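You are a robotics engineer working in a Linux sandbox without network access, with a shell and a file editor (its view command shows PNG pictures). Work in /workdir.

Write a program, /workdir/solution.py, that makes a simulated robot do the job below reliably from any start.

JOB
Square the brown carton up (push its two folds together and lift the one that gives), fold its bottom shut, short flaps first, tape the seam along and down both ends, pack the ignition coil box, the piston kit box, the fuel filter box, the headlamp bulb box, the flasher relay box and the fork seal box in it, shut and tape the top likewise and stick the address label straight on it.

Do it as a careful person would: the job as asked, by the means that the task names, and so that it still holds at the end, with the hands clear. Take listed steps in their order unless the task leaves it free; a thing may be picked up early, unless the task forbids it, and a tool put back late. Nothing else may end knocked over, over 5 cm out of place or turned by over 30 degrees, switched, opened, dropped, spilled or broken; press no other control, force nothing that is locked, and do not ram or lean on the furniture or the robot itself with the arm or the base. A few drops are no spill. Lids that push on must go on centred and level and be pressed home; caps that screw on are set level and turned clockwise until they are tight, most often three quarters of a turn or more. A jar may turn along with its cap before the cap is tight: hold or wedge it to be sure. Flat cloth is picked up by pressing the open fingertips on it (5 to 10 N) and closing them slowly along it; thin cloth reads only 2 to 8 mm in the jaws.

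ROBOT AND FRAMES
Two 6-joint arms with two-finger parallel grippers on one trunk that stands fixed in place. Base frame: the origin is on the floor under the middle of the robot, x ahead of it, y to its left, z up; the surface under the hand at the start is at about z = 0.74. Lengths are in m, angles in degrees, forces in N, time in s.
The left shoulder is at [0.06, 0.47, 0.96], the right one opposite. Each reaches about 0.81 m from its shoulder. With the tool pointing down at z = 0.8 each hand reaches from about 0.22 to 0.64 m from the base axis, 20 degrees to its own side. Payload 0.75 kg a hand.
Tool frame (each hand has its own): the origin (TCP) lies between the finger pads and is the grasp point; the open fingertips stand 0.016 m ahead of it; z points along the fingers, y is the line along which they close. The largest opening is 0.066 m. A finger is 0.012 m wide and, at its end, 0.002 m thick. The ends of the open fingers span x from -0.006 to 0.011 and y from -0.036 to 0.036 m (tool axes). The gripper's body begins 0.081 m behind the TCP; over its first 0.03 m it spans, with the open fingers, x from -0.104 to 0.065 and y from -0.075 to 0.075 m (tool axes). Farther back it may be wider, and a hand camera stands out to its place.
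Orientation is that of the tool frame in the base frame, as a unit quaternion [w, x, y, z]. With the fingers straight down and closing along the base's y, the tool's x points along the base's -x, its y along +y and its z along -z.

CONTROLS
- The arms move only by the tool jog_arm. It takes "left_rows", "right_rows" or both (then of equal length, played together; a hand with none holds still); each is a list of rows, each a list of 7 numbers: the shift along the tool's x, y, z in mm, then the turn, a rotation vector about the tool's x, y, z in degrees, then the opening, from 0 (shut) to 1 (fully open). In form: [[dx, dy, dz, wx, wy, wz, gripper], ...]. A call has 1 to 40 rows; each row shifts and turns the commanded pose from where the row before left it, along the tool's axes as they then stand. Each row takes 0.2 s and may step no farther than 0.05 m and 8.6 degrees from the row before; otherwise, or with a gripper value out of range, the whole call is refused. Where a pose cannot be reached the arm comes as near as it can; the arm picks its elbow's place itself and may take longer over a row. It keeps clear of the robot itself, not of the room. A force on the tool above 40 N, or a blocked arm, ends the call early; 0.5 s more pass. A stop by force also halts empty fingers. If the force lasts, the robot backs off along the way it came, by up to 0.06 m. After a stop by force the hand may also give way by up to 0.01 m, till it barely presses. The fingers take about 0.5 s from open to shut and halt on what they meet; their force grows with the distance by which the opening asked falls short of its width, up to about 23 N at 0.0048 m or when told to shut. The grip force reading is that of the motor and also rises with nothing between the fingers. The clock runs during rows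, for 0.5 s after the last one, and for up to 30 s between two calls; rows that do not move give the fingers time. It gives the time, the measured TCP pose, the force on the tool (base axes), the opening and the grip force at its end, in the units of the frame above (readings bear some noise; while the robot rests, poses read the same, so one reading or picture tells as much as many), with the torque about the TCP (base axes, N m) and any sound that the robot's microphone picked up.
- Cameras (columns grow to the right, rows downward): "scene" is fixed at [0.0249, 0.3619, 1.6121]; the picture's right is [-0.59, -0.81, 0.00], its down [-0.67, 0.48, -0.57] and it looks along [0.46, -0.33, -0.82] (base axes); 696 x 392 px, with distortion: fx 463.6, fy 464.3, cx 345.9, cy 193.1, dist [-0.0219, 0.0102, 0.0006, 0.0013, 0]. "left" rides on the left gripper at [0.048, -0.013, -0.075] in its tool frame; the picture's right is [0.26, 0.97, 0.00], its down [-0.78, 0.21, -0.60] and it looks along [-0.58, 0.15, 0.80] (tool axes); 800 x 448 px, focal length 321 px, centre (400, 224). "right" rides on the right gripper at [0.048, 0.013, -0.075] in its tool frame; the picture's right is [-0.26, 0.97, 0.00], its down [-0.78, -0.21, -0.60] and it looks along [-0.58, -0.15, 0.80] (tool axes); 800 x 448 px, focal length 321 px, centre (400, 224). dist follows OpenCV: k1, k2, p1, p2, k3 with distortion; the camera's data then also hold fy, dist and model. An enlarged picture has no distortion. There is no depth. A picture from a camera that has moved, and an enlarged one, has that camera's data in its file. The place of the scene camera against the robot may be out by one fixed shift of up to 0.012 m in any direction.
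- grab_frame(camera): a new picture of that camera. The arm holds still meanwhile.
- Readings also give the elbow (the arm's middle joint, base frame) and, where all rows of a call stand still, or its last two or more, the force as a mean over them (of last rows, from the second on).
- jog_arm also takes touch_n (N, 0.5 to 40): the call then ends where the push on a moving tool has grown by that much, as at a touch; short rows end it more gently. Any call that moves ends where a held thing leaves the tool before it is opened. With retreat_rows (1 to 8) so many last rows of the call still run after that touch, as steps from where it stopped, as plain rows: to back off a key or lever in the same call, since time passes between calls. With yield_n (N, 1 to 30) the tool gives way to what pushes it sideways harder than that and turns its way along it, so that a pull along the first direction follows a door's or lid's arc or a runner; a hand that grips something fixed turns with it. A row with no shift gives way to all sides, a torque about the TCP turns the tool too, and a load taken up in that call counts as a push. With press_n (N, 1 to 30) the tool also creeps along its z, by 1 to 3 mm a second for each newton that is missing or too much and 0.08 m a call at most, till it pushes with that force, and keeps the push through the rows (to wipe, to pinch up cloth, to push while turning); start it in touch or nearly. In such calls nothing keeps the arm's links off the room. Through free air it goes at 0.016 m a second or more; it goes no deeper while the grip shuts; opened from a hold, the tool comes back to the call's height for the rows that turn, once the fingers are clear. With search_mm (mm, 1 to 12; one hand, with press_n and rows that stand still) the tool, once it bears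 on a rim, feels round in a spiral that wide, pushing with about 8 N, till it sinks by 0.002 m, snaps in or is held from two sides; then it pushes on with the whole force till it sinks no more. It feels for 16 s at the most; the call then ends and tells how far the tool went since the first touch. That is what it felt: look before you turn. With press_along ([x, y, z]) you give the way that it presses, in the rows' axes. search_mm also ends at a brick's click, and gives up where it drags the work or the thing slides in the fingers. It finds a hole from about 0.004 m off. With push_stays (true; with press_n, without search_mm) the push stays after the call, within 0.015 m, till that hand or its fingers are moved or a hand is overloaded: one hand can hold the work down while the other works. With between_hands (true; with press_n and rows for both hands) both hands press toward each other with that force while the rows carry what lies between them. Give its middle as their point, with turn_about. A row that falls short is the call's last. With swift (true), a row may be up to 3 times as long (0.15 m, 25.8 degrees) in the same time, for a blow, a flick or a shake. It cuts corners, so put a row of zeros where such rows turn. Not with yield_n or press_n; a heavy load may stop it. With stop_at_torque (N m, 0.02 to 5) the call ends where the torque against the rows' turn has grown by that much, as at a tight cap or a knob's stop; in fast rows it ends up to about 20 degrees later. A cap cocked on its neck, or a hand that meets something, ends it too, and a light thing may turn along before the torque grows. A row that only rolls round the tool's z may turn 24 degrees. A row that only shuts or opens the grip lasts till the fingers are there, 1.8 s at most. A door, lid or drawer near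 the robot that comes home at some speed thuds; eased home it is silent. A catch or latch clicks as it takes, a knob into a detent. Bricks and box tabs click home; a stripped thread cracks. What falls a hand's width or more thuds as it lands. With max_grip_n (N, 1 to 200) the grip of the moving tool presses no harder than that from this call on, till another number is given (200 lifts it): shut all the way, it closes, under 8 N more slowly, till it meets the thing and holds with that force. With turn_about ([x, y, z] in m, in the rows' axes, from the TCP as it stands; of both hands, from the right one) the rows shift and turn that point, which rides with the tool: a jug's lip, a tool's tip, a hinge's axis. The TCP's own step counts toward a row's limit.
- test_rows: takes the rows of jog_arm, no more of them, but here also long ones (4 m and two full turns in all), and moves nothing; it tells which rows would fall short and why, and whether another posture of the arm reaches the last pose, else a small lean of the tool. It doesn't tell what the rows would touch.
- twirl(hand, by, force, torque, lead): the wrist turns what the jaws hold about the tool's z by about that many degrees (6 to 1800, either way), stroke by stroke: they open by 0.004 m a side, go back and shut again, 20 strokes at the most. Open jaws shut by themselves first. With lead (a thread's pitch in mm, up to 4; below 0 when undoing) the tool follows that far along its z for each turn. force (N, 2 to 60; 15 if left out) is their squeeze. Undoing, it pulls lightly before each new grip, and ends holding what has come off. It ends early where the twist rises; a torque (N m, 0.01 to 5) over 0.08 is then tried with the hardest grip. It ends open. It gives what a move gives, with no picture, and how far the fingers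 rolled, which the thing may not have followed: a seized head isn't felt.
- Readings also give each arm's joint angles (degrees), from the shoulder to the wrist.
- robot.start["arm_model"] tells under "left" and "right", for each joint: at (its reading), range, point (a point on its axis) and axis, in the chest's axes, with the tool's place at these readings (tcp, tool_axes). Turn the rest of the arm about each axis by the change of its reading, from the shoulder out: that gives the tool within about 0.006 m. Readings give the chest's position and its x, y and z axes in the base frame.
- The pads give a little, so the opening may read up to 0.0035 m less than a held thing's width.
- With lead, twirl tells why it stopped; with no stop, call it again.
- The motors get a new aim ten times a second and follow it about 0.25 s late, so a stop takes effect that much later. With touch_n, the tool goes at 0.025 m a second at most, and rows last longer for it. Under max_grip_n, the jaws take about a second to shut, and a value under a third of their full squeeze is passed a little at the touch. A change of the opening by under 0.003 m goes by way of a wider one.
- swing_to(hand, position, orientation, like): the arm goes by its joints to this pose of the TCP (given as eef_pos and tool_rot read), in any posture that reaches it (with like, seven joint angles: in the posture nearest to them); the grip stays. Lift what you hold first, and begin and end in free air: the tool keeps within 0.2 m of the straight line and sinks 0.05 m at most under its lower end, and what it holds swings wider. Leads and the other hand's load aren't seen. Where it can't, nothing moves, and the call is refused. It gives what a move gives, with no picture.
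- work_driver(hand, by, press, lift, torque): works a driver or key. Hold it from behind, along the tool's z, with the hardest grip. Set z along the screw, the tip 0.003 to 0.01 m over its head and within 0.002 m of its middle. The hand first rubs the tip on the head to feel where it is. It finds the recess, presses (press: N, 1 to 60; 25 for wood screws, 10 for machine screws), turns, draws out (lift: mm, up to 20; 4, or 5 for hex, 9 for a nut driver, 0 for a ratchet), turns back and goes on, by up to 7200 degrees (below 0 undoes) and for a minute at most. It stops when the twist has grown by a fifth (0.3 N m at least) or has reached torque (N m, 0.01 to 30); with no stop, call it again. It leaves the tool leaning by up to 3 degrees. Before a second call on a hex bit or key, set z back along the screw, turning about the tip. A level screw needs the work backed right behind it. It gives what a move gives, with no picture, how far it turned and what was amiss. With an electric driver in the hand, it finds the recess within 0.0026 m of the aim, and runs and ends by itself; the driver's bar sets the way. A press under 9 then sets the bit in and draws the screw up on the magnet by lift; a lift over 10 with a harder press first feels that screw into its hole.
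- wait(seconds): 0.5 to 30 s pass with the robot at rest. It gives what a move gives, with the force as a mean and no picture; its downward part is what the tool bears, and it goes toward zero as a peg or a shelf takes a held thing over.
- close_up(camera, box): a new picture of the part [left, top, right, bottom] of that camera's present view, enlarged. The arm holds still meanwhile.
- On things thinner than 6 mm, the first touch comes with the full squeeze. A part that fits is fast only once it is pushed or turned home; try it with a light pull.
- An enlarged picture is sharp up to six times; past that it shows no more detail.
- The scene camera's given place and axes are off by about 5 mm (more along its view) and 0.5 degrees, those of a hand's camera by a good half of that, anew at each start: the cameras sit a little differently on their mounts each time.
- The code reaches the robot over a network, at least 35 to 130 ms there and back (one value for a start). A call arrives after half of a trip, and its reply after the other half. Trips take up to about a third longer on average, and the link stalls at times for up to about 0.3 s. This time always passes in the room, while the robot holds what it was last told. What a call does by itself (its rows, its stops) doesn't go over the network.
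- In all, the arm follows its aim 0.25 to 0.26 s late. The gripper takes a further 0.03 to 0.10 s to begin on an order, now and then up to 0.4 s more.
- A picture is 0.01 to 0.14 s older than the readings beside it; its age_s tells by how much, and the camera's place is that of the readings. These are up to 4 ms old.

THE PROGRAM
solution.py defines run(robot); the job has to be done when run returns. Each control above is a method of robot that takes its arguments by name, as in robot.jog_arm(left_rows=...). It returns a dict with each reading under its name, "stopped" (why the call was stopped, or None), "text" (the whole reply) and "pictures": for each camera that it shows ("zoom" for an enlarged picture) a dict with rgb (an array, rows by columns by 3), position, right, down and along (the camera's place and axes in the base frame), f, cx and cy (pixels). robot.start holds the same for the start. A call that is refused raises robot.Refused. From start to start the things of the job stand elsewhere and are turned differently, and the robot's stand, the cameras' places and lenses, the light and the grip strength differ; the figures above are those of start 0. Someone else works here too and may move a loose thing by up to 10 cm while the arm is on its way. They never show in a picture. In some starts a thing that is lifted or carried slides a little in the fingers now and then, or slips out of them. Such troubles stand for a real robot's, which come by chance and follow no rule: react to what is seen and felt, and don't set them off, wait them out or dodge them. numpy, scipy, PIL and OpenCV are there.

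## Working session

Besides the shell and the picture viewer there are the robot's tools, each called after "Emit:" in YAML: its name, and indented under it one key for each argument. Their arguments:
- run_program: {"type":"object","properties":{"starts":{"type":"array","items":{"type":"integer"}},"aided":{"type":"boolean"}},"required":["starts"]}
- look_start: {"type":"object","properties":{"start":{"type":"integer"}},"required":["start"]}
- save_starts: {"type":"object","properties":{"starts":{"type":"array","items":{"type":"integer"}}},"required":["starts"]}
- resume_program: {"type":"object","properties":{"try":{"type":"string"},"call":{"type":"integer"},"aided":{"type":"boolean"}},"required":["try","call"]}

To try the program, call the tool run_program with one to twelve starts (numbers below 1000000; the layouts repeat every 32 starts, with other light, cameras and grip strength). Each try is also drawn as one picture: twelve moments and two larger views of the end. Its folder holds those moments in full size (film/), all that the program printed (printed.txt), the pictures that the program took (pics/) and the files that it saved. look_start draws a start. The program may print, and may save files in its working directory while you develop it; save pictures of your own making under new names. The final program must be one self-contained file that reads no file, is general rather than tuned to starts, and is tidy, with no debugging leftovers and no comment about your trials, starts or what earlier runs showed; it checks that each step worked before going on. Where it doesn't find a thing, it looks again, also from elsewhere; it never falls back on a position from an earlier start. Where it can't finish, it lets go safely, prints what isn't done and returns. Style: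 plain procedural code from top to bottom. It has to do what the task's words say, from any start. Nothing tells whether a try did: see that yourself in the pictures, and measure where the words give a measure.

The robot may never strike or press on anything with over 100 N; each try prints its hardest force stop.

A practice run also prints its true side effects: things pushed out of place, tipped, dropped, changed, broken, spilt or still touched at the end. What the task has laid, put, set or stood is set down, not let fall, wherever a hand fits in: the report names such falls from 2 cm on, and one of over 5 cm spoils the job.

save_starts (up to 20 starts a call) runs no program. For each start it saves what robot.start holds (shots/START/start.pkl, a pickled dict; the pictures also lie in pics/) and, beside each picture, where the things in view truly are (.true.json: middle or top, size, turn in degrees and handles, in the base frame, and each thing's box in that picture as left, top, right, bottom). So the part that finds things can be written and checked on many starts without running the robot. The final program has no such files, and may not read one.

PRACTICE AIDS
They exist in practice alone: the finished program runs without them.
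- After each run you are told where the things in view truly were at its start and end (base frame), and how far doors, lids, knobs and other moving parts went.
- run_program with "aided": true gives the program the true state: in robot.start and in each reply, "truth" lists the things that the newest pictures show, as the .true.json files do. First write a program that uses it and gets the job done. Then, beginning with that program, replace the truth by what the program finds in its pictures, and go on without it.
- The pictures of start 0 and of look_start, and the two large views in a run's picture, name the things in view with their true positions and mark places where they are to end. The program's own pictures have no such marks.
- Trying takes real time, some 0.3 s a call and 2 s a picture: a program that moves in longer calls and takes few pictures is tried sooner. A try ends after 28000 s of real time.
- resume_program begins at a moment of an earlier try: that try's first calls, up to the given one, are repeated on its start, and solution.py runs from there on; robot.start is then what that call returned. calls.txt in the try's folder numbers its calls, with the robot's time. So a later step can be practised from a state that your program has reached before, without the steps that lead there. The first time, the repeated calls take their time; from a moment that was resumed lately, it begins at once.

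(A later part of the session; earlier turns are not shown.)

```bash
cd /workdir && cat src/kin.py src/geom.py src/move.py
```

```text
import time, pickle, re
import numpy as np
import cv2
from scipy.sparse import coo_matrix
from scipy.sparse.csgraph import connected_components
from scipy.spatial.transform import Rotation as Rot

HANDS = ('left', 'right')
SHOULDER = {'left': np.array([0.06, 0.47, 0.96]), 'right': np.array([0.06, -0.47, 0.96])}
JOINT_SIGN = {'left': np.array([-1, 1, 1, -1, 1, -1]), 'right': np.ones(6)}
JOINT_LOW = np.radians([-175, -104, -88, -175, -105, -175])
JOINT_HIGH = np.radians([175, 70, 88, 175, 126, 175])
UPPER_ARM = np.array([0.05955, 0.0, 0.3])
FOREARM, WRIST_TO_TCP = 0.3, 0.1998
TOOL_AT_ZERO = np.array([[0.0, 0, 1], [0, 1, 0], [-1, 0, 0]])
EX, EY, EZ = np.eye(3)
S = {}

def unit(v):
    v = np.asarray(v, float)
    return v / np.linalg.norm(v)

def rx(a):
    c, s = np.cos(a), np.sin(a)
    return np.array([[1, 0, 0], [0, c, -s], [0, s, c]])

def ry(a):
    c, s = np.cos(a), np.sin(a)
    return np.array([[c, 0, s], [0, 1, 0], [-s, 0, c]])

def rz(a):
    c, s = np.cos(a), np.sin(a)
    return np.array([[c, -s, 0], [s, c, 0], [0, 0, 1]])

def rotvec(v):
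    return cv2.Rodrigues(np.asarray(v, float))[0]

def logrot(R):
    return Rot.from_matrix(R).as_rotvec()

def tool(z, x):
    z = unit(z)
    x = unit(np.asarray(x, float) - z * (np.asarray(x, float) @ z))
    return np.column_stack([x, np.cross(z, x), z])

def chain(hand, q):
    R1 = rz(q[0]); R2 = R1 @ ry(q[1]); R3 = R2 @ ry(q[2]); R4 = R3 @ rx(q[3]); R5 = R4 @ ry(q[4]); R6 = R5 @ rx(q[5])
    shoulder = SHOULDER[hand]
    elbow = shoulder + R2 @ UPPER_ARM
    wrist = elbow + R3[:, 0] * FOREARM
    points = np.array([shoulder, shoulder, elbow, wrist, wrist, wrist])
    axes = np.array([EZ, R1[:, 1], R1[:, 1], R3[:, 0], R4[:, 1], R5[:, 0]])
    return wrist + R5[:, 0] * WRIST_TO_TCP, R6 @ TOOL_AT_ZERO, points, axes

def fk(hand, q):
    return chain(hand, q)[:2]

def jacobian(hand, q):
    p, R, points, axes = chain(hand, q)
    return np.vstack([np.cross(axes, p - points).T, axes.T])

def ik(hand, p, R, near):
    w = p - R[:, 2] * WRIST_TO_TCP - SHOULDER[hand]
    upper = np.linalg.norm(UPPER_ARM)
    r, d = np.hypot(w[0], w[1]), np.linalg.norm(w)
    if d > upper + FOREARM - 0.002:
        return None
    q1 = np.arctan2(w[1], w[0])
    rise = np.arctan2(w[2], r) + np.arccos((upper ** 2 + d * d - FOREARM ** 2) / (2 * upper * d))
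    q2 = np.arctan2(UPPER_ARM[2], UPPER_ARM[0]) - rise
    q3 = -np.arctan2(w[2] - upper * np.sin(rise), r - upper * np.cos(rise)) - q2
    M = (rz(q1) @ ry(q2 + q3)).T @ R @ TOOL_AT_ZERO.T
    options = []
    for s in (1, -1):
        q = np.array([q1, q2, q3, np.arctan2(s * M[1, 0], -s * M[2, 0]), s * np.arccos(np.clip(M[0, 0], -1, 1)), np.arctan2(s * M[0, 1], s * M[0, 2])])
        options.append(near + (q - near + np.pi) % (2 * np.pi) - np.pi)
    return min(options, key=lambda q: np.abs(q - near).sum())

def margin(q):
    return -9.0 if q is None else np.degrees(min((q - JOINT_LOW).min(), (JOINT_HIGH - q).min()))

def quat_mat(q):
    return Rot.from_quat([q[1], q[2], q[3], q[0]]).as_matrix()

def read_joints(hand, reply):
    a = np.array(reply[hand + '_joint angles'], float)[[0, 1, 3, 4, 5, 6]]
    return np.radians(a - [0, 0, 90, 0, 0, 0]) * JOINT_SIGN[hand]

def spheres(hand, q, width):
    p, R, points, axes = chain(hand, q)
    balls = [(x, s * (width / 2 + y), z, r) for s in (-1, 1) for x, y, z, r in
             ((0.0025, 0.002, 0.012, 0.005), (0.002, 0.007, -0.003, 0.009), (0.001, 0.013, -0.026, 0.014), (0, 0.02, -0.056, 0.021))]
    balls += [(0, y, -0.098, 0.021) for y in (-0.052, -0.026, 0, 0.026, 0.052)]
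    balls += [(-0.08, 0, -0.112, 0.029), (-0.045, 0, -0.115, 0.02), (0.052, -0.013 * np.sign(SHOULDER[hand][1]), -0.08, 0.016),
              (0, 0, -0.13, 0.033), (0, 0, -0.165, 0.033), (0, 0, -0.2, 0.036)]
    balls = np.vstack([balls, S['load'][hand]])
    arm = [points[3] + (points[2] - points[3]) * t for t in (0.2, 0.4, 0.6, 0.8, 1.0)]
    return np.vstack([p + balls[:, :3] @ R.T, arm]), np.append(balls[:, 3], [0.036] * 5)

MAX_OPENING = 0.066
TABLE = 0.74
STIFFNESS = np.array([64.0, 400, 340, 38, 60, 15])
FULL_REACH = 0.6
CLUTTER_TOP, SIDE_WALL, BACK_CARD, CARD_TOP = 0.81, -0.55, 0.64, 1.05
TRUNK, BASE_FRONT, BASE_TOP = 0.04, 0.21, 0.83

class Trouble(Exception):
    pass

def begin(robot):
    S['robot'], S['sounds'], S['solids'], S['load'] = robot, '', [], {h: np.zeros((0, 4)) for h in HANDS}
    S['offset'] = {h: np.zeros(6) for h in HANDS}
    S['grip'] = {h: 1.0 for h in HANDS}
    S['weight'] = {h: (0.0, np.zeros(3)) for h in HANDS}
    S['contact'] = {h: np.array([0.0025, 0, 0.016]) for h in HANDS}
    S.update({name: {} for name in ('aim', 'cmd', 'lag', 'q', 'push', 'mount', 'clear', 'gain')})
    take_reply(robot.start)
    for h in HANDS:
        aim_here(h)
        (p, R), picture = pose(h), robot.start['pictures'][h]
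        S['mount'][h] = R.T @ (picture['position'] - p), R.T @ tool(picture['along'], picture['right'])

def take_reply(reply):
    S['reply'] = reply
    S['sounds'] += ' '.join(re.findall(r'heard:(.*)', reply['text']))
    for h in HANDS:
        listed = read_joints(h, reply)
        solved = ik(h, np.array(reply[h + '_eef_pos']), quat_mat(reply[h + '_tool_rot']), listed)
        S['q'][h] = listed if solved is None or np.abs(solved - listed).max() > 0.004 else solved
    return reply

def sag_and_friction(hand, q):
    p, R, points, axes = chain(hand, q)
    lever = lambda x: np.einsum('ij,ij->i', np.cross(x - points, -EZ), axes)
    g = 0.5 * (lever(points[2]) * [0, 1, 0, 0, 0, 0] + lever(points[3]) + lever(p))
    sag = g * [0, -1.8, -1.0, -4.5, -3.2, 0] - [0, 0, 0.15, 0, 0, 0]
    weight, middle = S['weight'][hand]
    return np.radians(sag) - weight * lever(p + R @ middle) / STIFFNESS, np.radians([0.15, 0.22 + abs(g[1]), 0.48, 0.27, 0.28, 0.2])

def aim_here(hand):
    S['aim'][hand] = S['q'][hand].copy()
    S['cmd'][hand] = S['q'][hand].copy()
    S['lag'][hand], S['push'][hand] = np.zeros(6), np.zeros(3)

def compliance(hand, q):
    p, R, points, axes = chain(hand, q + S['offset'][hand])
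    return np.cross(axes, p + R @ S['contact'][hand] - points) / STIFFNESS[:, None]

def command(hand):
    q = S['aim'][hand]
    return np.clip(q + S['lag'][hand] + compliance(hand, q) @ S['push'][hand] + sag_and_friction(hand, q)[0], JOINT_LOW, JOINT_HIGH)

def resync(hand):
    q = command(hand)
    p, R = fk(hand, q)
    angles = np.insert(np.degrees(q * JOINT_SIGN[hand]) + [0, 0, 90, 0, 0, 0], 2, 0.0)
    try:
        take_reply(S['robot'].swing_to(hand=hand, position=p.tolist(), orientation=Rot.from_matrix(R).as_quat()[[3, 0, 1, 2]].tolist(), like=angles.tolist()))
    except S['robot'].Refused:
        q = S['q'][hand].copy(); note('resync refused', hand)
    S['cmd'][hand] = q

def pose(hand):
    return fk(hand, S['q'][hand] + S['offset'][hand])

def aimed(hand):
    return fk(hand, S['aim'][hand] + S['offset'][hand])

def between(a, b, t):
    return a[0] + (b[0] - a[0]) * t, a[1] @ rotvec(logrot(a[1].T @ b[1]) * t)

def joint_path(hand, poses):
    q = S['aim'][hand] + S['offset'][hand]
    path = []
    for p, R in poses:
        q = ik(hand, p, R, q)
        if margin(q) < -0.5:
            raise Trouble('%s hand cannot reach %s %s %s' % (hand, np.round(p, 3), np.round(R.T, 2).tolist(), q if q is None else np.degrees(q).round()))
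        path.append(q - S['offset'][hand])
    return path

def rows_between(hand, a, b, parts=1):
    a, b = fk(hand, a), fk(hand, b)
    poses = [between(a, b, i / parts) for i in range(parts + 1)]
    return [[float(v) for v in (*R0.T @ (p1 - p0) * 1000, *np.degrees(logrot(R0.T @ R1)), S['grip'][hand])] for (p0, R0), (p1, R1) in zip(poses, poses[1:])]

def send(rows, **options):
    """Plays the rows; gives None, or the number of the row in which the robot stopped."""
    total = len(next(iter(rows.values())))
    size = int(np.ceil(total / np.ceil(total / 40)))
    for first in range(0, total, size):
        reply = take_reply(S['robot'].jog_arm(**{h + '_rows': r[first:first + size] for h, r in rows.items()}, **options))
        why = reply['stopped'] or ''.join(re.findall(r'.*out of reach.*', reply['text']))
        if why:
            note('stopped', why[:150]) #dev
            S['stop'] = why
            for h in rows:
                aim_here(h)
            for h in HANDS:
                resync(h)
            row = re.search(r'row (\d+)', why)
            return first + (int(row.group(1)) - 1 if row else 0)

def play(paths, grips=None, push=None, again=True, **options):
    commands, rows, step_of_row = {}, {h: [] for h in paths}, []
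    grips = grips or {h: [S['grip'][h]] * len(path) for h, path in paths.items()}
    for h, path in paths.items():
        commands[h] = [S['cmd'][h]]
        first, last = S['push'][h], (push or {}).get(h, np.zeros(3))
        for k, q in enumerate(path):
            friction = sag_and_friction(h, q)[1]
            S['push'][h] = first + (last - first) * min(1, (k + 1) / min(len(path), 6))
            S['lag'][h] = np.clip(S['lag'][h] + (q - S['aim'][h]) * 3, -friction, friction)
            S['aim'][h] = q
            commands[h].append(command(h))
        S['cmd'][h] = commands[h][-1]
    for k in range(len(next(iter(paths.values())))):
        steps = [(fk(h, c[k]), fk(h, c[k + 1])) for h, c in commands.items()]
        parts = 1 + int(max(max(np.linalg.norm(b[0] - a[0]) / 0.048, np.degrees(np.linalg.norm(logrot(a[1].T @ b[1]))) / 8.4) for a, b in steps))
        step_of_row += [k] * parts
        for h in paths:
            S['grip'][h] = grips[h][k]
            rows[h] += rows_between(h, commands[h][k], commands[h][k + 1], parts)
    row = send(rows, **options)
    if row is None or 'as was asked' in S['stop']:
        return row is None
    if 'left the' in S['stop'] or not again:
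        raise Trouble(S['stop'])
    k = step_of_row[min(row, len(step_of_row) - 1)]
    lead_in = {h: list(np.linspace(S['aim'][h], path[k], 6)[1:]) for h, path in paths.items()}
    rest = {h: lead_in[h] + [q for a, b in zip(path[k:], path[k + 1:]) for q in ((a + b) / 2, b)] for h, path in paths.items()}
    return play(rest, {h: [g[k]] * 5 + list(np.repeat(g[k + 1:], 2)) for h, g in grips.items()}, push, again=False, **options)

def move(left=None, right=None, speed=0.2, **options):
    goals = {h: g if isinstance(g, list) else [g] for h, g in zip(HANDS, (left, right)) if g is not None}
    poses, grips = {h: [] for h in goals}, {h: [] for h in goals}
    last = {h: aimed(h) for h in goals}
    grip = dict(S['grip'])
    for k in range(max(len(g) for g in goals.values())):
        step = {h: g[min(k, len(g) - 1)] for h, g in goals.items()}
        n = max(max(np.linalg.norm(w[0] - last[h][0]) / (0.2 * speed),
                    np.degrees(np.linalg.norm(logrot(last[h][1].T @ w[1]))) / min(7.5, 60 * speed)) for h, w in step.items())
        n = max(1, int(np.ceil(n - 1e-6)))
        for h, w in step.items():
            grip[h] = w[2] if len(w) > 2 else grip[h]
            poses[h] += [between(last[h], (np.array(w[0], float), w[1]), (i + 1) / n) for i in range(n)]
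            grips[h] += [grip[h]] * n
            last[h] = (np.array(w[0], float), w[1])
    return play({h: joint_path(h, poses[h]) for h in goals}, grips, **options)

def postures(hand, goal):
    q = ik(hand, *goal[:2], np.zeros(6))
    return [] if q is None else [(q + np.pi) % (2 * np.pi) - np.pi for q in (q, q * [1, 1, 1, 1, -1, 1] + [0, 0, 0, np.pi, 0, np.pi])]

def room(hand, q, waypoints):
    least = margin(q)
    for a, b in zip(waypoints, waypoints[1:]):
        for t in np.linspace(0.1, 1, 10):
            if least > -1:
                q = ik(hand, *between(a, b, t), q)
                least = min(least, margin(q))
    return least

def arm_spheres(hand):
    return spheres(hand, S['aim'][hand] + S['offset'][hand], S['grip'][hand] * MAX_OPENING)

def gaps(hand, q, other, opening):
    centres, radii = spheres(hand, q, opening * MAX_OPENING)
    found = [(centres[:, 2] - radii).min() - CLUTTER_TOP, (centres[:, 1] - radii).min() - SIDE_WALL, (centres[:, 0] - radii).min() - TRUNK,
             np.maximum(centres[:, 0] - radii - BASE_FRONT, centres[:, 2] - radii - BASE_TOP).min(),
             np.maximum(BACK_CARD - centres[:, 0] - radii, centres[:, 2] - radii - CARD_TOP).min(),
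             (np.linalg.norm(centres[:, None] - other[0], axis=2) - radii[:, None] - other[1]).min() - 0.02,
             2 * (FULL_REACH - np.linalg.norm(chain(hand, q)[2][3] - SHOULDER[hand]))]
    for middle, axes, half in S['solids']:
        beyond = np.abs((centres - middle) @ axes) - half
        found.append((np.linalg.norm(np.maximum(beyond, 0), axis=1) + np.minimum(beyond.max(axis=1), 0) - radii).min())
    return np.array(found)

def joint_steps(corners, step):
    way = np.append(0, np.cumsum(np.abs(np.diff(corners, axis=0)).max(axis=1) + 1e-9))
    at = np.linspace(0, way[-1], 2 + int(way[-1] / step))[1:]
    return list(np.column_stack([np.interp(at, way, joint) for joint in np.transpose(corners)]))

def route(hand, start, goal):
    """Joint-space corners of a way that keeps clear of the known things: two random trees, then shortcuts."""
    other, opening = arm_spheres(HANDS[hand == 'left']), S['grip'][hand]
    ends = [(q, gaps(hand, q, other, opening) - 0.003) for q in (start, goal)]
    reach = np.array([0.5, 0.5, 0.4, 0.15, 0.2, 0.08])

    def free(a, b):
        steps = joint_steps([a, b], 0.06)
        for q in steps[::-4] + steps:
            need = np.minimum.reduce([np.minimum(0.02, gap + 0.12 * np.linalg.norm((q - end) * reach)) for end, gap in ends])
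            if (gaps(hand, q, other, opening) < need).any():
                return False
        return True

    def grow(tree, target, most):
        way = min(tree, key=lambda way: np.linalg.norm((way[-1] - target) * reach))
        q = way[-1] + (target - way[-1]) * min(1, most / (np.linalg.norm((way[-1] - target) * reach) + 1e-9))
        if free(way[-1], q):
            tree.append(way + [q])
            return tree[-1]

    dice, trees, corners = np.random.default_rng(0), ([[start]], [[goal]]), [start, goal] if free(start, goal) else None
    for k in range(3000):
        if corners:
            break
        sample = start + (goal - start) * dice.random() + dice.normal([0, -0.3, 0, 0, 0, 0], [0.25, 0.4, 0.4, 0.5, 0.5, 0.6]) * min(2, 0.7 + k / 500)
        out = grow(trees[k % 2], np.clip(sample, JOINT_LOW + 0.05, JOINT_HIGH - 0.05), 0.08)
        back = out and grow(trees[1 - k % 2], out[-1], 9)
        corners = back and (out + back[-2::-1])[::1 - 2 * (k % 2)]
    if not corners:
        raise Trouble('no free way for the %s hand' % hand)
    for _ in range(25 * (len(corners) > 2)):
        if len(corners) > 2:
            i, j = sorted(dice.choice(len(corners) - 1, 2, replace=False))
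            a, b = (corners[k] + (corners[k + 1] - corners[k]) * dice.random() for k in (i, j))
            corners = corners[:i + 1] + [a, b] + corners[j + 1:] if free(a, b) else corners
    return corners

def swing(left=None, right=None, speed=1.0):
    for hand, goal in zip(HANDS, (left, right)):
        if goal is None:
            continue
        waypoints = goal if isinstance(goal, list) else [goal]
        start = S['aim'][hand] + S['offset'][hand]
        options = [q for q in postures(hand, waypoints[0]) if margin(q) > -0.5]
        if not options:
            raise Trouble('%s hand cannot reach %s' % (hand, np.round(waypoints[0][0], 3)))
        end = max(options, key=lambda q: min(room(hand, q, waypoints), 10) * 5 - np.degrees(np.abs(q - start).max()) * 0.1)
        opening = waypoints[0][2] if len(waypoints[0]) > 2 else S['grip'][hand]
        S['grip'][hand] = min(S['grip'][hand], opening)
        t0 = time.process_time() #dev
        path = [q - S['offset'][hand] for q in joint_steps(route(hand, start, end), 0.09 * speed)]
        if time.process_time() - t0 > 1.5 or len(path) > 45: note('SLOW route', hand, len(path), round(time.process_time() - t0, 1)) #dev
        if not play({hand: path}, {hand: [S['grip'][hand]] * (len(path) - 1) + [opening]}):
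            return False
    return True

def grip(left=None, right=None, rows=3, **options):
    goals = {h: g for h, g in zip(HANDS, (left, right)) if g is not None}
    return play({h: [S['aim'][h]] * rows for h in goals}, {h: [g] * rows for h, g in goals.items()}, **options)

def settle(*hands, tolerance=0.0015, tries=3):
    for _ in range(tries):
        off = [h for h in hands if tolerance < np.linalg.norm(pose(h)[0] - aimed(h)[0]) < 0.02]
        if not off:
            return
        rows = {}
        for h in off:
            sag, friction = sag_and_friction(h, S['aim'][h])
            error = S['aim'][h] - S['q'][h]
            held = S['cmd'][h] - S['q'][h] - sag
            push = np.where(held * error > 0, np.maximum(np.abs(held), 0.7 * friction), 0.85 * friction) * np.sign(error)
            cmd = np.where(np.abs(error) > 0.001, S['aim'][h] + sag + push, S['cmd'][h])
            rows[h] = rows_between(h, S['cmd'][h], cmd)
            S['cmd'][h], S['lag'][h] = cmd, np.clip(cmd - S['aim'][h] - sag, -friction, friction)
        if send(rows) is not None:
            return

def felt(hand):
    q = S['q'][hand]
    return np.linalg.lstsq(compliance(hand, q), S['cmd'][hand] - q - S['lag'][hand] - sag_and_friction(hand, q)[0], rcond=None)[0]

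def heard(sound):
    """Whether the sound came since the last time of asking."""
    sounds, S['sounds'] = S['sounds'], ''
    return sound in sounds
```

```bash
cd /workdir && cat src/dev.py src/carton.py src/calib.py src/see0.py src/wrap.py tools/lib.py
```

```text
np.set_printoptions(precision=3, suppress=True, linewidth=200)
def A(*v): return np.array(v, float)
def note(*a):
    with open('log.txt', 'a') as f: print('%.0f' % S['reply']['t'], *a, file=f)
class Counting:
    def __init__(s, robot, n=0): s.r, s.n, s.start, s.Refused, s.truth = robot, n, robot.start, robot.Refused, robot.start.get('truth', [])
    def __getattr__(s, name):
        f = getattr(s.r, name)
        def call(**k):
            s.n += 1; r = f(**k); s.truth = r.get('truth', s.truth)
            for line in r.get('text', '').split('\n'):
                if re.search('sound|heard|microph', line): note('SOUND', line[:150])
            for h in HANDS:
                if h + '_force' in r and np.linalg.norm(r[h + '_force']) > 24 and name == 'jog_arm' and h + '_rows' in k: note('READS', h, r[h + '_force'], 'stretch %.3f' % np.linalg.norm(chain(h, read_joints(h, r))[2][3] - SHOULDER[h]))
            return r
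        return call
MOCK = lambda: type(S['robot'].r).__name__ == 'Mock'
def truth():
    T = {t['name'].replace('brown carton ', ''): t for t in S['robot'].truth}
    S.setdefault('seen', {}).update(T)
    return T
def snap(cam='scene', at=None, half=0.2, tag=''):
    robot = S['robot']
    if at is None:
        pic = robot.grab_frame(camera=cam)['pictures'][cam]
    else:
        pic = S.get('scenepic') if cam == 'scene' and 'scenepic' in S else robot.grab_frame(camera=cam)['pictures'][cam]
        if cam == 'scene': S['scenepic'] = pic
        d = np.array(at) - pic['position']; z = d @ pic['along']
        u, v = pic['cx'] + pic['f'] * (d @ pic['right']) / z, pic['cy'] + pic['f'] * (d @ pic['down']) / z
        w = abs(half * pic['f'] / z); H, W = pic['rgb'].shape[:2]; u, v = np.clip(u, 0, W), np.clip(v, 0, H)
        pic = robot.close_up(camera=cam, box=[int(max(0, u - w * 1.5)), int(max(0, v - w * 0.85)), int(min(W, u + w * 1.5)), int(min(H, v + w * 0.85))])['pictures']['zoom']
    S['nsnap'] = S.get('nsnap', 0) + 1
    cv2.imwrite('s%03d_%s.jpg' % (S['nsnap'], tag.replace(' ', '_')), pic['rgb'][:, :, ::-1])
    return pic
def checkpoint(name):
    pickle.dump(dict({k: v for k, v in S.items() if k not in ('robot', 'views', 'ba')}, calls=S['robot'].n), open('ck_%s.pkl' % name, 'wb')); note('CHECKPOINT', name, 'call', S['robot'].n)
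def restore(robot, path):
    S.update(pickle.load(open(path, 'rb'))); S['robot'] = Counting(robot, S['calls']); S['nsnap'] = 0; S['sounds'] = ''
    if MOCK():
        for h in HANDS: robot.T[h] = fk(h, S['cmd'][h]); robot.q[h] = S['cmd'][h]
    else: take_reply(robot.start)
KNOWN = {0: ([0.4228, 0.3604], [0.79, -0.74, 0.79, -1.81, -1.32, -2.49], [-1.49, -0.45, 0.18, 4.81, -1.11, -3.25]),
         1: ([0.4031, 0.308], [-0.87, 0, 0, 1.39, -0.86, -5], [0.15, -0.13, 0.18, -1.67, 0.46, -0.65]),
         3: ([0.464, 0.3803], [0, 0, 0, 0.06, -0.22, 0.68], [-1.09, -0.14, -0.25, 2.64, 0, 0.52]),
         5: ([0.4366, 0.3826], [0.47, -0.73, 0.25, -1.63, -0.5, 2.86], [-0.16, -0.29, -0.38, 0.04, 1.12, -1.37])}
def begin_known(robot, k=None, left=1.0, right=1.0):
    begin(Counting(robot)); S['grip'].update(left=left, right=right)
    S['k'] = k = k if k is not None else min(KNOWN, key=lambda k: np.linalg.norm(A(*KNOWN[k][0]) - robot.start['left_eef_pos'][:2]))
    S['offset'] = {'left': np.radians(KNOWN[k][1]), 'right': np.radians(KNOWN[k][2])}
    for h in HANDS: resync(h)
def show(*names):
    for n in names:
        for k, t in truth().items():
            if n in k: note('  ', k, {a: b for a, b in t.items() if a not in ('name', 'box', 'size')})
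def flaps_now():
    return {''.join(w[0] for w in n.split()[:2]): t['now'] for n, t in truth().items() if 'now' in t and ('flap' in n or 'wall' in n)}
def rep(tag, hands=HANDS, pic=False):
    if pic is not False: snap(tag=tag) if pic is True else snap(at=pic, half=0.2, tag=tag)
    r = S['reply']; c = truth().get('brown carton'); I = lambda v: str(np.round(v).astype(int).tolist()).replace(',', '')
    note(tag, ' '.join('%s e%s F%s w%.0f' % (h[0], I((pose(h)[0] - aimed(h)[0]) * 1e3), I(felt(h)), r[h + '_grip_width'] * 1e3) for h in hands),
         c and (c['centre'], c['yaw'], c['tilt']), ' '.join('%s%d' % kv for kv in flaps_now().items() if abs(kv[1]) > 1 and kv[0] not in ('lw', 'bw')))
def mock_free(*names):
    if MOCK(): S['robot'].r.obst = {i: b for i, b in S['panels'].items() if i not in names}
def dbg(hand, waypoints):
    import sys
    q0 = ik(hand, *waypoints[0][:2], np.zeros(6))
    for q in (q0, q0 * [1, 1, 1, 1, -1, 1] + [0, 0, 0, np.pi, 0, np.pi]):
        q = (q + np.pi) % (2 * np.pi) - np.pi; out = [np.degrees(q).round().astype(int).tolist()]
        for a, b in zip(waypoints, waypoints[1:]):
            for t in np.linspace(0.1, 1, 10):
                q = None if q is None else ik(hand, *between(a[:2], b[:2], t), q)
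            out.append(None if q is None else np.degrees(q).round().astype(int).tolist())
        print('test line', hand, str(out).replace(', ', ' '), file=sys.stderr)

def record(cam, tag, **extra):
    if MOCK(): return
    pic = snap(cam, tag=tag)
    with open('rec.pkl', 'ab') as f:
        pickle.dump(dict(tag=tag, cam=cam, pic=dict(pic, rgb=cv2.imencode('.png', pic['rgb'])[1]), q=dict(S['q']), offset=S['offset'], truth=S['robot'].truth, carton=S.get('carton'), gun=S.get('gun'), grip=dict(S['grip']), **extra), f)

def dump(view):
    if not MOCK():
        with open('views.pkl', 'ab') as f:
            pickle.dump(dict(view, rgb=cv2.imencode('.png', view['rgb'])[1], tag=S.get('tag', ''), t=S['reply']['t'], n=S['robot'].n, truth=S['robot'].truth, carton=S.get('carton'), gun=S.get('gun')), f)
        truth()
    return view

HL, HW, HH, FLAP, BOARD = 0.11, 0.075, 0.0505, 0.075, 0.0035
ROLLER, NOSE, ROLLER_RADIUS = np.array([0.235, -0.033, 0]), np.array([0.245, 0, -0.029]), 0.012

def sind(a):
    return np.sin(np.radians(a))

def cosd(a):
    return np.cos(np.radians(a))

def turned(axis, degrees):
    return rotvec(np.asarray(axis, float) * np.radians(degrees))

def tip(p, R, opening=0):
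    return p - R @ [0.0025, 0, 0.016], R, opening

def shifted(goal, by):
    return (goal[0] + by, *goal[1:])

def carton_frame():
    rim, B = S['carton']
    return rim, B[:, 0], B[:, 1]

def keep_clear_of_carton(near=0, far=0, left=0, right=0):
    rim, U, N = carton_frame()
    S['solids'] = [(rim - EZ * 0.09, S['carton'][1], np.array([HL + BOARD, HW + BOARD, 0.09]))]
    for out, reach, half, angle in ((U, HL, HW, near), (-U, HL, HW, far), (-N, HW, HL, left), (N, HW, HL, right)):
        along, side = EZ * cosd(angle) - out * sind(angle), np.cross(out, EZ)
        S['solids'].append((rim + out * reach + along * FLAP / 2, np.column_stack([side, along, np.cross(side, along)]), np.array([half, FLAP / 2, 0.002])))
    S['panels'] = dict(zip(('body', 'near', 'far', 'left', 'right'), S['solids'])); mock_free() #dev

def brace(hand, out=0.0, z=-0.019, carton=None):
    """Open fingertips against an end wall: the left hand's on the near one, the right hand's on the far one."""
    rim, B = carton or S['carton']
    if hand == 'left':
        return tip(rim + B @ [HL + 0.007 + out, 0, z], B @ tool([-sind(38), 0, -cosd(38)], EX), 1)
    return tip(rim + B @ [-HL - 0.007 - out, 0, z], B @ turned(EX, -18) @ tool([sind(33), 0, -cosd(33)], -EX), 1)

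def on_long_wall(hand, carton, roll, pitch, out=0.0, lift=0.0):
    """Open fingertips against a long wall; carton is the point between the hands and the carton's axes."""
    side = 1 if hand == 'right' else -1
    K = carton[1] @ turned(EY, roll + 28 * (side > 0))
    return tip(carton[0] + EZ * lift + K[:, 1] * side * (HW + BOARD + 0.006 * abs(sind(pitch)) + out), K @ tool([0, -side * cosd(pitch), -sind(pitch)], EZ), 1)

def carry_between_hands(parts, squeeze):
    stages = [stage for part, _ in parts for stage in part]
    for hand in HANDS:
        swing(**{hand: [on_long_wall(hand, *stages[0], 0.025, 0.05)] + [on_long_wall(hand, *stage) for stage in stages]})
    mock_free('near', 'far', 'left', 'right', 'body') #dev
    move(**{h: [on_long_wall(h, *stages[0], 0.012, 0.008), on_long_wall(h, *stages[0], 0.003)] for h in HANDS}, speed=0.06)
    for part, speed in parts:
        force = part[-1][0][1][:, 1] * squeeze
        move(**{h: [on_long_wall(h, *stage) for stage in part] for h in HANDS}, speed=speed, push={'left': force, 'right': -force})
        rep('carry', pic=True) #dev
    move(**{h: [on_long_wall(h, *stages[-1], *away) for away in [(0, 0)] * 7 + [(0.008, 0.005), (0.02, 0.06)]] for h in HANDS}, speed=0.06)

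def slide_carton(up, place, yaw):
    for _ in range(3):
        see_carton(up)
        rim, B = S['carton']
        goal = (np.append(place, rim[2]), rz(np.radians(yaw)))
        note('slide off by', np.round((rim - goal[0]) * 1e3), np.degrees(logrot(goal[1].T @ B))[2].round(1)) #dev
        if np.linalg.norm(rim - goal[0]) < 0.01 and np.linalg.norm(logrot(goal[1].T @ B)) < np.radians(3):
            return
        keep_clear_of_carton()
        stages = [(between(shifted(S['carton'], -EZ * 0.033), shifted(goal, -EZ * 0.033), t), 180, -32) for t in (0, 0.5, 1)]
        carry_between_hands([(stages[:1], 0.02), (stages[1:], 0.05)], 9)
        S['carton'] = goal

def take_picture(hand):
    take_reply(S['robot'].wait(seconds=0.5))
    reply = S['robot'].grab_frame(camera=hand)
    return dump(view_from(hand, reply['pictures'][hand], S['q'][hand])) #dev
    return view_from(hand, reply['pictures'][hand], S['q'][hand])

def view_from(hand, picture, q):
    return dict(hand=hand, q=q.copy(), opening=S['reply'][hand + '_grip_width'], other=arm_spheres(HANDS[hand == 'left']),
                rgb=picture['rgb'], f=picture['f'], centre=np.array([picture['cx'], picture['cy']]))

def camera_place(view):
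    p, R = fk(view['hand'], view['q'] + S['offset'][view['hand']])
    shift, turn = S['mount'][view['hand']]
    return p + R @ shift, R @ turn

def finger_mask(views):
    """Where a hand camera sees past its own open fingers."""
    dark = (np.percentile([v['rgb'].max(axis=2) for v in views], 80, axis=0) < 110).astype(np.uint8)
    return 1 - cv2.dilate(cv2.morphologyEx(dark, cv2.MORPH_OPEN, np.ones((5, 5))), np.ones((13, 13)))

def find_tracks(views):
    """Spots that three or more pictures show: picture number, spot number and direction for each sighting."""
    sift, matcher, rays, marks = cv2.SIFT_create(1500, contrastThreshold=0.02), cv2.BFMatcher(), [], []
    for v in views:
        keys, described = sift.detectAndCompute(cv2.cvtColor(v['rgb'], cv2.COLOR_RGB2GRAY), S['clear'][v['hand']])
        rays.append(np.column_stack([(np.array([k.pt for k in keys]) + 0.25 - v['centre']) / v['f'], np.ones(len(keys))]))
        marks.append(np.sqrt(described / described.sum(axis=1, keepdims=True)))
    first, places, links = np.cumsum([0] + [len(r) for r in rays]), [camera_place(v) for v in views], []
    for i in range(len(views)):
        for j in range(i):
            pairs = np.array([(m.queryIdx, m.trainIdx) for m, n in matcher.knnMatch(marks[i], marks[j], k=2) if m.distance < 0.78 * n.distance], int).reshape(-1, 2)
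            across = np.cross(rays[i][pairs[:, 0]] @ places[i][1].T, rays[j][pairs[:, 1]] @ places[j][1].T)
            pairs = pairs[np.abs(across @ (places[i][0] - places[j][0])) < 0.06 * np.linalg.norm(across, axis=1)]
            if len(pairs) >= 15:
                agree = cv2.findEssentialMat(rays[i][pairs[:, 0], :2], rays[j][pairs[:, 1], :2], np.eye(3), cv2.RANSAC, 0.999, 1.2 / views[i]['f'])[1]
                if agree is not None and agree.sum() >= 14:
                    links += list(pairs[agree[:, 0] > 0] + [first[i], first[j]])
    spot = connected_components(coo_matrix((np.ones(len(links)), np.transpose(links)), shape=(first[-1],) * 2), directed=False)[1]
    picture = np.repeat(np.arange(len(views)), np.diff(first))
    sightings, pictures = np.bincount(spot), np.bincount(np.unique([spot, picture], axis=1)[0])
    good = ((sightings >= 3) & (sightings == pictures))[spot]
    return picture[good], np.unique(spot[good], return_inverse=True)[1], np.vstack(rays)[good]

def add_up(index, values):
    total = np.zeros((index.max() + 1, *values.shape[1:]))
    np.add.at(total, index, values)
    return total

def adjust(views, picture, spot, rays):
    """Finds the joints' offsets and the cameras' mounts that bring all sightings of each spot together."""
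    count, f = len(views), views[0]['f']
    spread = np.concatenate([np.tile([0.015, 0.012, 0.012, 0.04, 0.025, 0.05] + [0.003] * 3 + [0.005] * 3, 2), np.tile([0.001] * 3 + [0.003] * 3, count)])
    x, nominal, points = np.zeros(len(spread)), dict(S['mount']), None
    for k in range(30):
        for n, h in enumerate(HANDS):
            S['offset'][h], shift, turn = np.split(x[12 * n:12 * n + 12].copy(), [6, 9])
            S['mount'][h] = (nominal[h][0] + shift, rotvec(turn) @ nominal[h][1])
        centres, axes, rates = np.zeros((count, 3)), np.zeros((count, 3, 3)), np.zeros((count, 6, len(x)))
        for i, v in enumerate(views):
            (c, C), (_, R, joints, joint_axes) = camera_place(v), chain(v['hand'], v['q'] + S['offset'][v['hand']])
            own, arm = 24 + 6 * i, 12 * HANDS.index(v['hand'])
            centres[i], axes[i] = c + x[own:own + 3], rotvec(x[own + 3:own + 6]) @ C
            rates[i, :, arm:arm + 12] = np.hstack([np.vstack([np.cross(joint_axes, c - joints).T, joint_axes.T]), np.kron(np.eye(2), R)])
            rates[i, :, own:own + 6] = np.eye(6)
        if points is None:
            along = np.einsum('nij,nj->ni', axes[picture], rays / np.linalg.norm(rays, axis=1, keepdims=True))
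            off_ray = np.eye(3) - along[:, :, None] * along[:, None]
            points = np.linalg.solve(add_up(spot, off_ray) + np.diag([1e-6, 1e-6, 0.05]), add_up(spot, off_ray @ centres[picture, :, None]) + [[0], [0], [0.05 * 0.77]])[..., 0]
        toward = points[spot] - centres[picture]
        seen = np.einsum('nji,nj->ni', axes[picture], toward)
        depth = np.maximum(seen[:, 2:], 0.05)
        miss = (seen[:, :2] / depth - rays[:, :2]) * f
        error = np.linalg.norm(miss, axis=1)
        weight = 2 * (1 + (error / max(0.8, 20 * 0.75 ** k)) ** 2) ** (-0.5 if k < 12 else -1) * (seen[:, 2] > 0.08)
        by_point = (np.eye(2, 3) - seen[:, :2, None] / depth[:, None] * EZ) @ axes[picture].transpose(0, 2, 1) * (f * weight / depth[:, 0])[:, None, None]
        by_x = np.concatenate([-by_point, np.cross(by_point, toward[:, None])], axis=2) @ rates[picture]
        miss = (miss * weight[:, None])[..., None]
        inverse = np.linalg.inv(add_up(spot, by_point.transpose(0, 2, 1) @ by_point) + np.eye(3) * 100)
        mixed, pull = add_up(spot, by_point.transpose(0, 2, 1) @ by_x), add_up(spot, by_point.transpose(0, 2, 1) @ miss)
        flat = lambda a: a.reshape(-1, a.shape[-1])
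        normal = flat(by_x).T @ flat(by_x) - flat(mixed).T @ flat(inverse @ mixed) + np.diag(spread ** -2)
        step = np.linalg.solve(normal, (flat(mixed).T @ flat(inverse @ pull) - flat(by_x).T @ flat(miss))[:, 0] - x / spread ** 2)
        x += step
        points -= (inverse @ (pull + mixed @ step[:, None]))[..., 0]
    S['ba'] = dict(points=points, good=np.bincount(spot, error < 1) >= 3, count=np.bincount(picture, error < 1, count), x=x, cov=np.linalg.inv(normal), error=error) #dev
    return np.bincount(picture, error < 1, count)

def looking(hand, eye, target, roll):
    """The hand's pose in which its camera, at the eye, has the target a little above the open fingers."""
    shift, turn = S['mount'][hand]
    R = tool(target - eye, -EY) @ turned(EZ, roll) @ turned(EX, -14) @ turn.T
    return eye - R @ shift, R, 1

def look_at(hand, target, eye, rolls=range(0, 360, 20)):
    """A picture of the target from the eye's place, or from as near to it as the arm gets."""
    other, here, dice = arm_spheres(HANDS[hand == 'left']), S['aim'][hand] + S['offset'][hand], np.random.default_rng(0)
    for spread in np.linspace(0, 0.15, 31):
        near = eye + dice.normal(0, spread, 3)
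        goals = [looking(hand, near, target, roll) for roll in rolls]
        options = [(np.abs(q - here).max(), goal) for goal in goals for q in postures(hand, goal)
                   if margin(q) > 6 and abs(q[4]) > 0.25 and gaps(hand, q, other, 1).min() > 0.015]
        if options:
            swing(**{hand: min(options, key=lambda option: option[0])[1]})
            return take_picture(hand)
    raise Trouble('the %s camera gets no view' % hand)

SURVEY = [(0.30, 0.30, 1.10, 0.50, 0.33, -30), (0.49, 0.38, 1.00, 0.65, -0.05, -60), (0.21, -0.02, 1.17, 0.50, -0.15, 150), (0.21, -0.03, 1.15, 0.50, 0.00, 150),
          (0.49, 0.40, 1.10, 0.45, -0.15, -150), (0.44, 0.40, 0.96, 0.60, -0.10, -105), (0.28, 0.02, 1.05, 0.55, 0.10, -60), (0.32, 0.02, 1.00, 0.60, 0.10, -60),
          (0.30, 0.05, 1.13, 0.65, 0.25, -45), (0.30, 0.17, 0.95, 0.50, 0.10, -75), (0.43, 0.39, 0.96, 0.60, 0.00, -75), (0.49, 0.34, 1.00, 0.60, -0.10, 75)]

def park(*hands):
    for hand in hands:
        swing(**{hand: (np.array([0.27, 0.36 * np.sign(SHOULDER[hand][1]), 1.02]), tool(-EZ + EX * 0.2, -EX), 1)})

def calibrate():
    """Pictures from many postures tell how far the arms and their cameras are from where they are read."""
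    views = []
    park('right')
    for hand, side in zip(HANDS, (1, -1)):
        for x, y, z, far, across, roll in SURVEY:
            views.append(look_at(hand, np.array([far, across * side, 0.76]), np.array([x, y * side, z]), [roll * side]))
        S['clear'][hand], S['gain'][hand] = finger_mask(views[-len(SURVEY):]), colour_gain(views[-len(SURVEY):])
        park(hand)
    matched = adjust(views, *find_tracks(views))
    note('calibrated', matched.astype(int).tolist(), [np.degrees(S['offset'][h]).round(1).tolist() for h in HANDS], (S['ba']['x'][24:].reshape(-1, 6).std(0) * 1e3).round(1)) #dev
    if min((matched.reshape(2, -1) >= 15).sum(axis=1)) < len(SURVEY) / 2:
        raise Trouble('the cameras show too little to calibrate the arms')
    S['views'] = views

def see_carton(up):
    """truth stand-in: rim centre and axes of the standing carton"""
    if MOCK(): return
    snap(); T = truth(); c = T.get('brown carton')
    if c is None:
        note('carton not in truth', list(T)); return
    th = [180 - t['now'] if 'back' in n else t['now'] for n, t in T.items() if 'wall' in n and 'now' in t]; th = th[0] if th else S.get('th', 90); S['th'] = th
    u = A(cosd(c['yaw']), sind(c['yaw']), 0); n = np.cross(u, EZ * up)
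    o = A(*c['centre']) + n * (HW + BOARD / 2) + u * HW * cosd(th)
    yaw = (c['yaw'] - 145 + 90) % 180 - 90 + 145
    S['carton'] = (o + EZ * HH, rz(np.radians(yaw)))
def see_gun():
    x, y, a = {0: (0.333, -0.301, 3), 1: (0.364, -0.336, 7), 3: (0.33, -0.345, 0), 5: (0.319, -0.292, -6)}[S['k']]
    if not MOCK():
        snap(); 'red tape gun' in truth() or snap('right')
    g = truth().get('red tape gun')
    if g and not MOCK(): (x, y, _), a = g['handles'][0], g['yaw']
    return A(x, y, 0.769), rz(np.radians(a))
def gun_in_hand(look=True):
    if look and not MOCK():
        snap(); 'red tape gun' in truth() or snap('right')
    g = truth().get('red tape gun')
    if MOCK() or g is None and 'gun' not in S: hh, d = A(-0.012, 0, -0.033), A(0.064, -0.018, 0.069)
    elif g is None: return S['gun']
    else:
        h = A(*g['handles'][0]); p, R = pose('right'); d = R.T @ (A(*g['centre']) - h); hh = R.T @ (h - p)
    f0 = ry(np.radians(3.3)) @ unit(d * [1, 0, 1]); w0 = -EY; a = np.arcsin((d @ w0) / np.linalg.norm(d)) - np.arctan2(0.018, 0.0935)
    f = f0 * np.cos(a) + w0 * np.sin(a); w = w0 * np.cos(a) - f0 * np.sin(a)
    S['inhand'] = 'hh%s incl %.0f pry %.0f' % ((hh * 1e3).round().astype(int), np.degrees(np.arctan2(f0[0], f0[2])), np.degrees(a))
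    return hh + f * 0.235 - w * 0.033, np.column_stack([f, w, np.cross(f, w)])
def see_box(name):
    if not MOCK(): snap(); name in truth() or snap('left')
    t = truth().get(name) or S['seen'][name]
    return A(*t['centre']), np.radians(t['yaw'])
def see_label():
    if not MOCK(): snap()
    t = truth().get('address label') or S['seen']['address label']
    return A(*t['centre']), A(-sind(t['yaw']), cosd(t['yaw']), 0)
def look_at_gun():
    record('left', 'gun'); carry_gun(gun_in_hand())

def run(robot, run=run):
    try: run(robot)
    except Exception as e:
        if MOCK(): raise
        import traceback; note('CRASH', repr(e)[:300], [(f.name, f.lineno) for f in traceback.extract_tb(e.__traceback__)][1:]); print('crashed', repr(e)[:100])
import sys, os
os.chdir('/workdir')
src = ''.join(open('src/%s.py' % n).read() for n in ('kin', 'geom', 'move', 'dev', 'carton', 'calib', 'see') if os.path.exists('src/%s.py' % n))
exec(compile(src, 'all', 'exec'))
sys.path.insert(0,'/workdir/tools')
from vs import *
RUNS=['075_start%d'%k for k in (0,1,2,3,4,5,8,16)]+['074_start17']
def use(run, ck='calibrated'):
    S.clear(); S.update(pickle.load(open('runs/%s/ck_%s.pkl'%(run,ck),'rb'))); V=load(run)
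    if 'gain' not in S: S['gain']={h:colour_gain([v for v in V if v['hand']==h and v['tag']=='survey']) for h in HANDS}
    for v in V: v.setdefault('other',(np.zeros((0,3)),np.zeros(0))); prepare(v)
    return V
def overlay(v, faces, kind=None):
    im=v['rgb'].copy()
    if kind: e=evidence(v,kind); im=(im*0.6+np.where(e[...,None]>0,[100,0,100],np.where(e[...,None]<0,[0,0,0],[0,60,100]))).astype(np.uint8)
    for c in np.round(project(v,faces)[0]*16).astype(np.int32): cv2.polylines(im,[c],True,(255,255,0),1,cv2.LINE_AA,4)
    return im
def T_of(V):
    T={}
    for v in V: T.update({t['name']:t for t in v['truth']})
    return T
```

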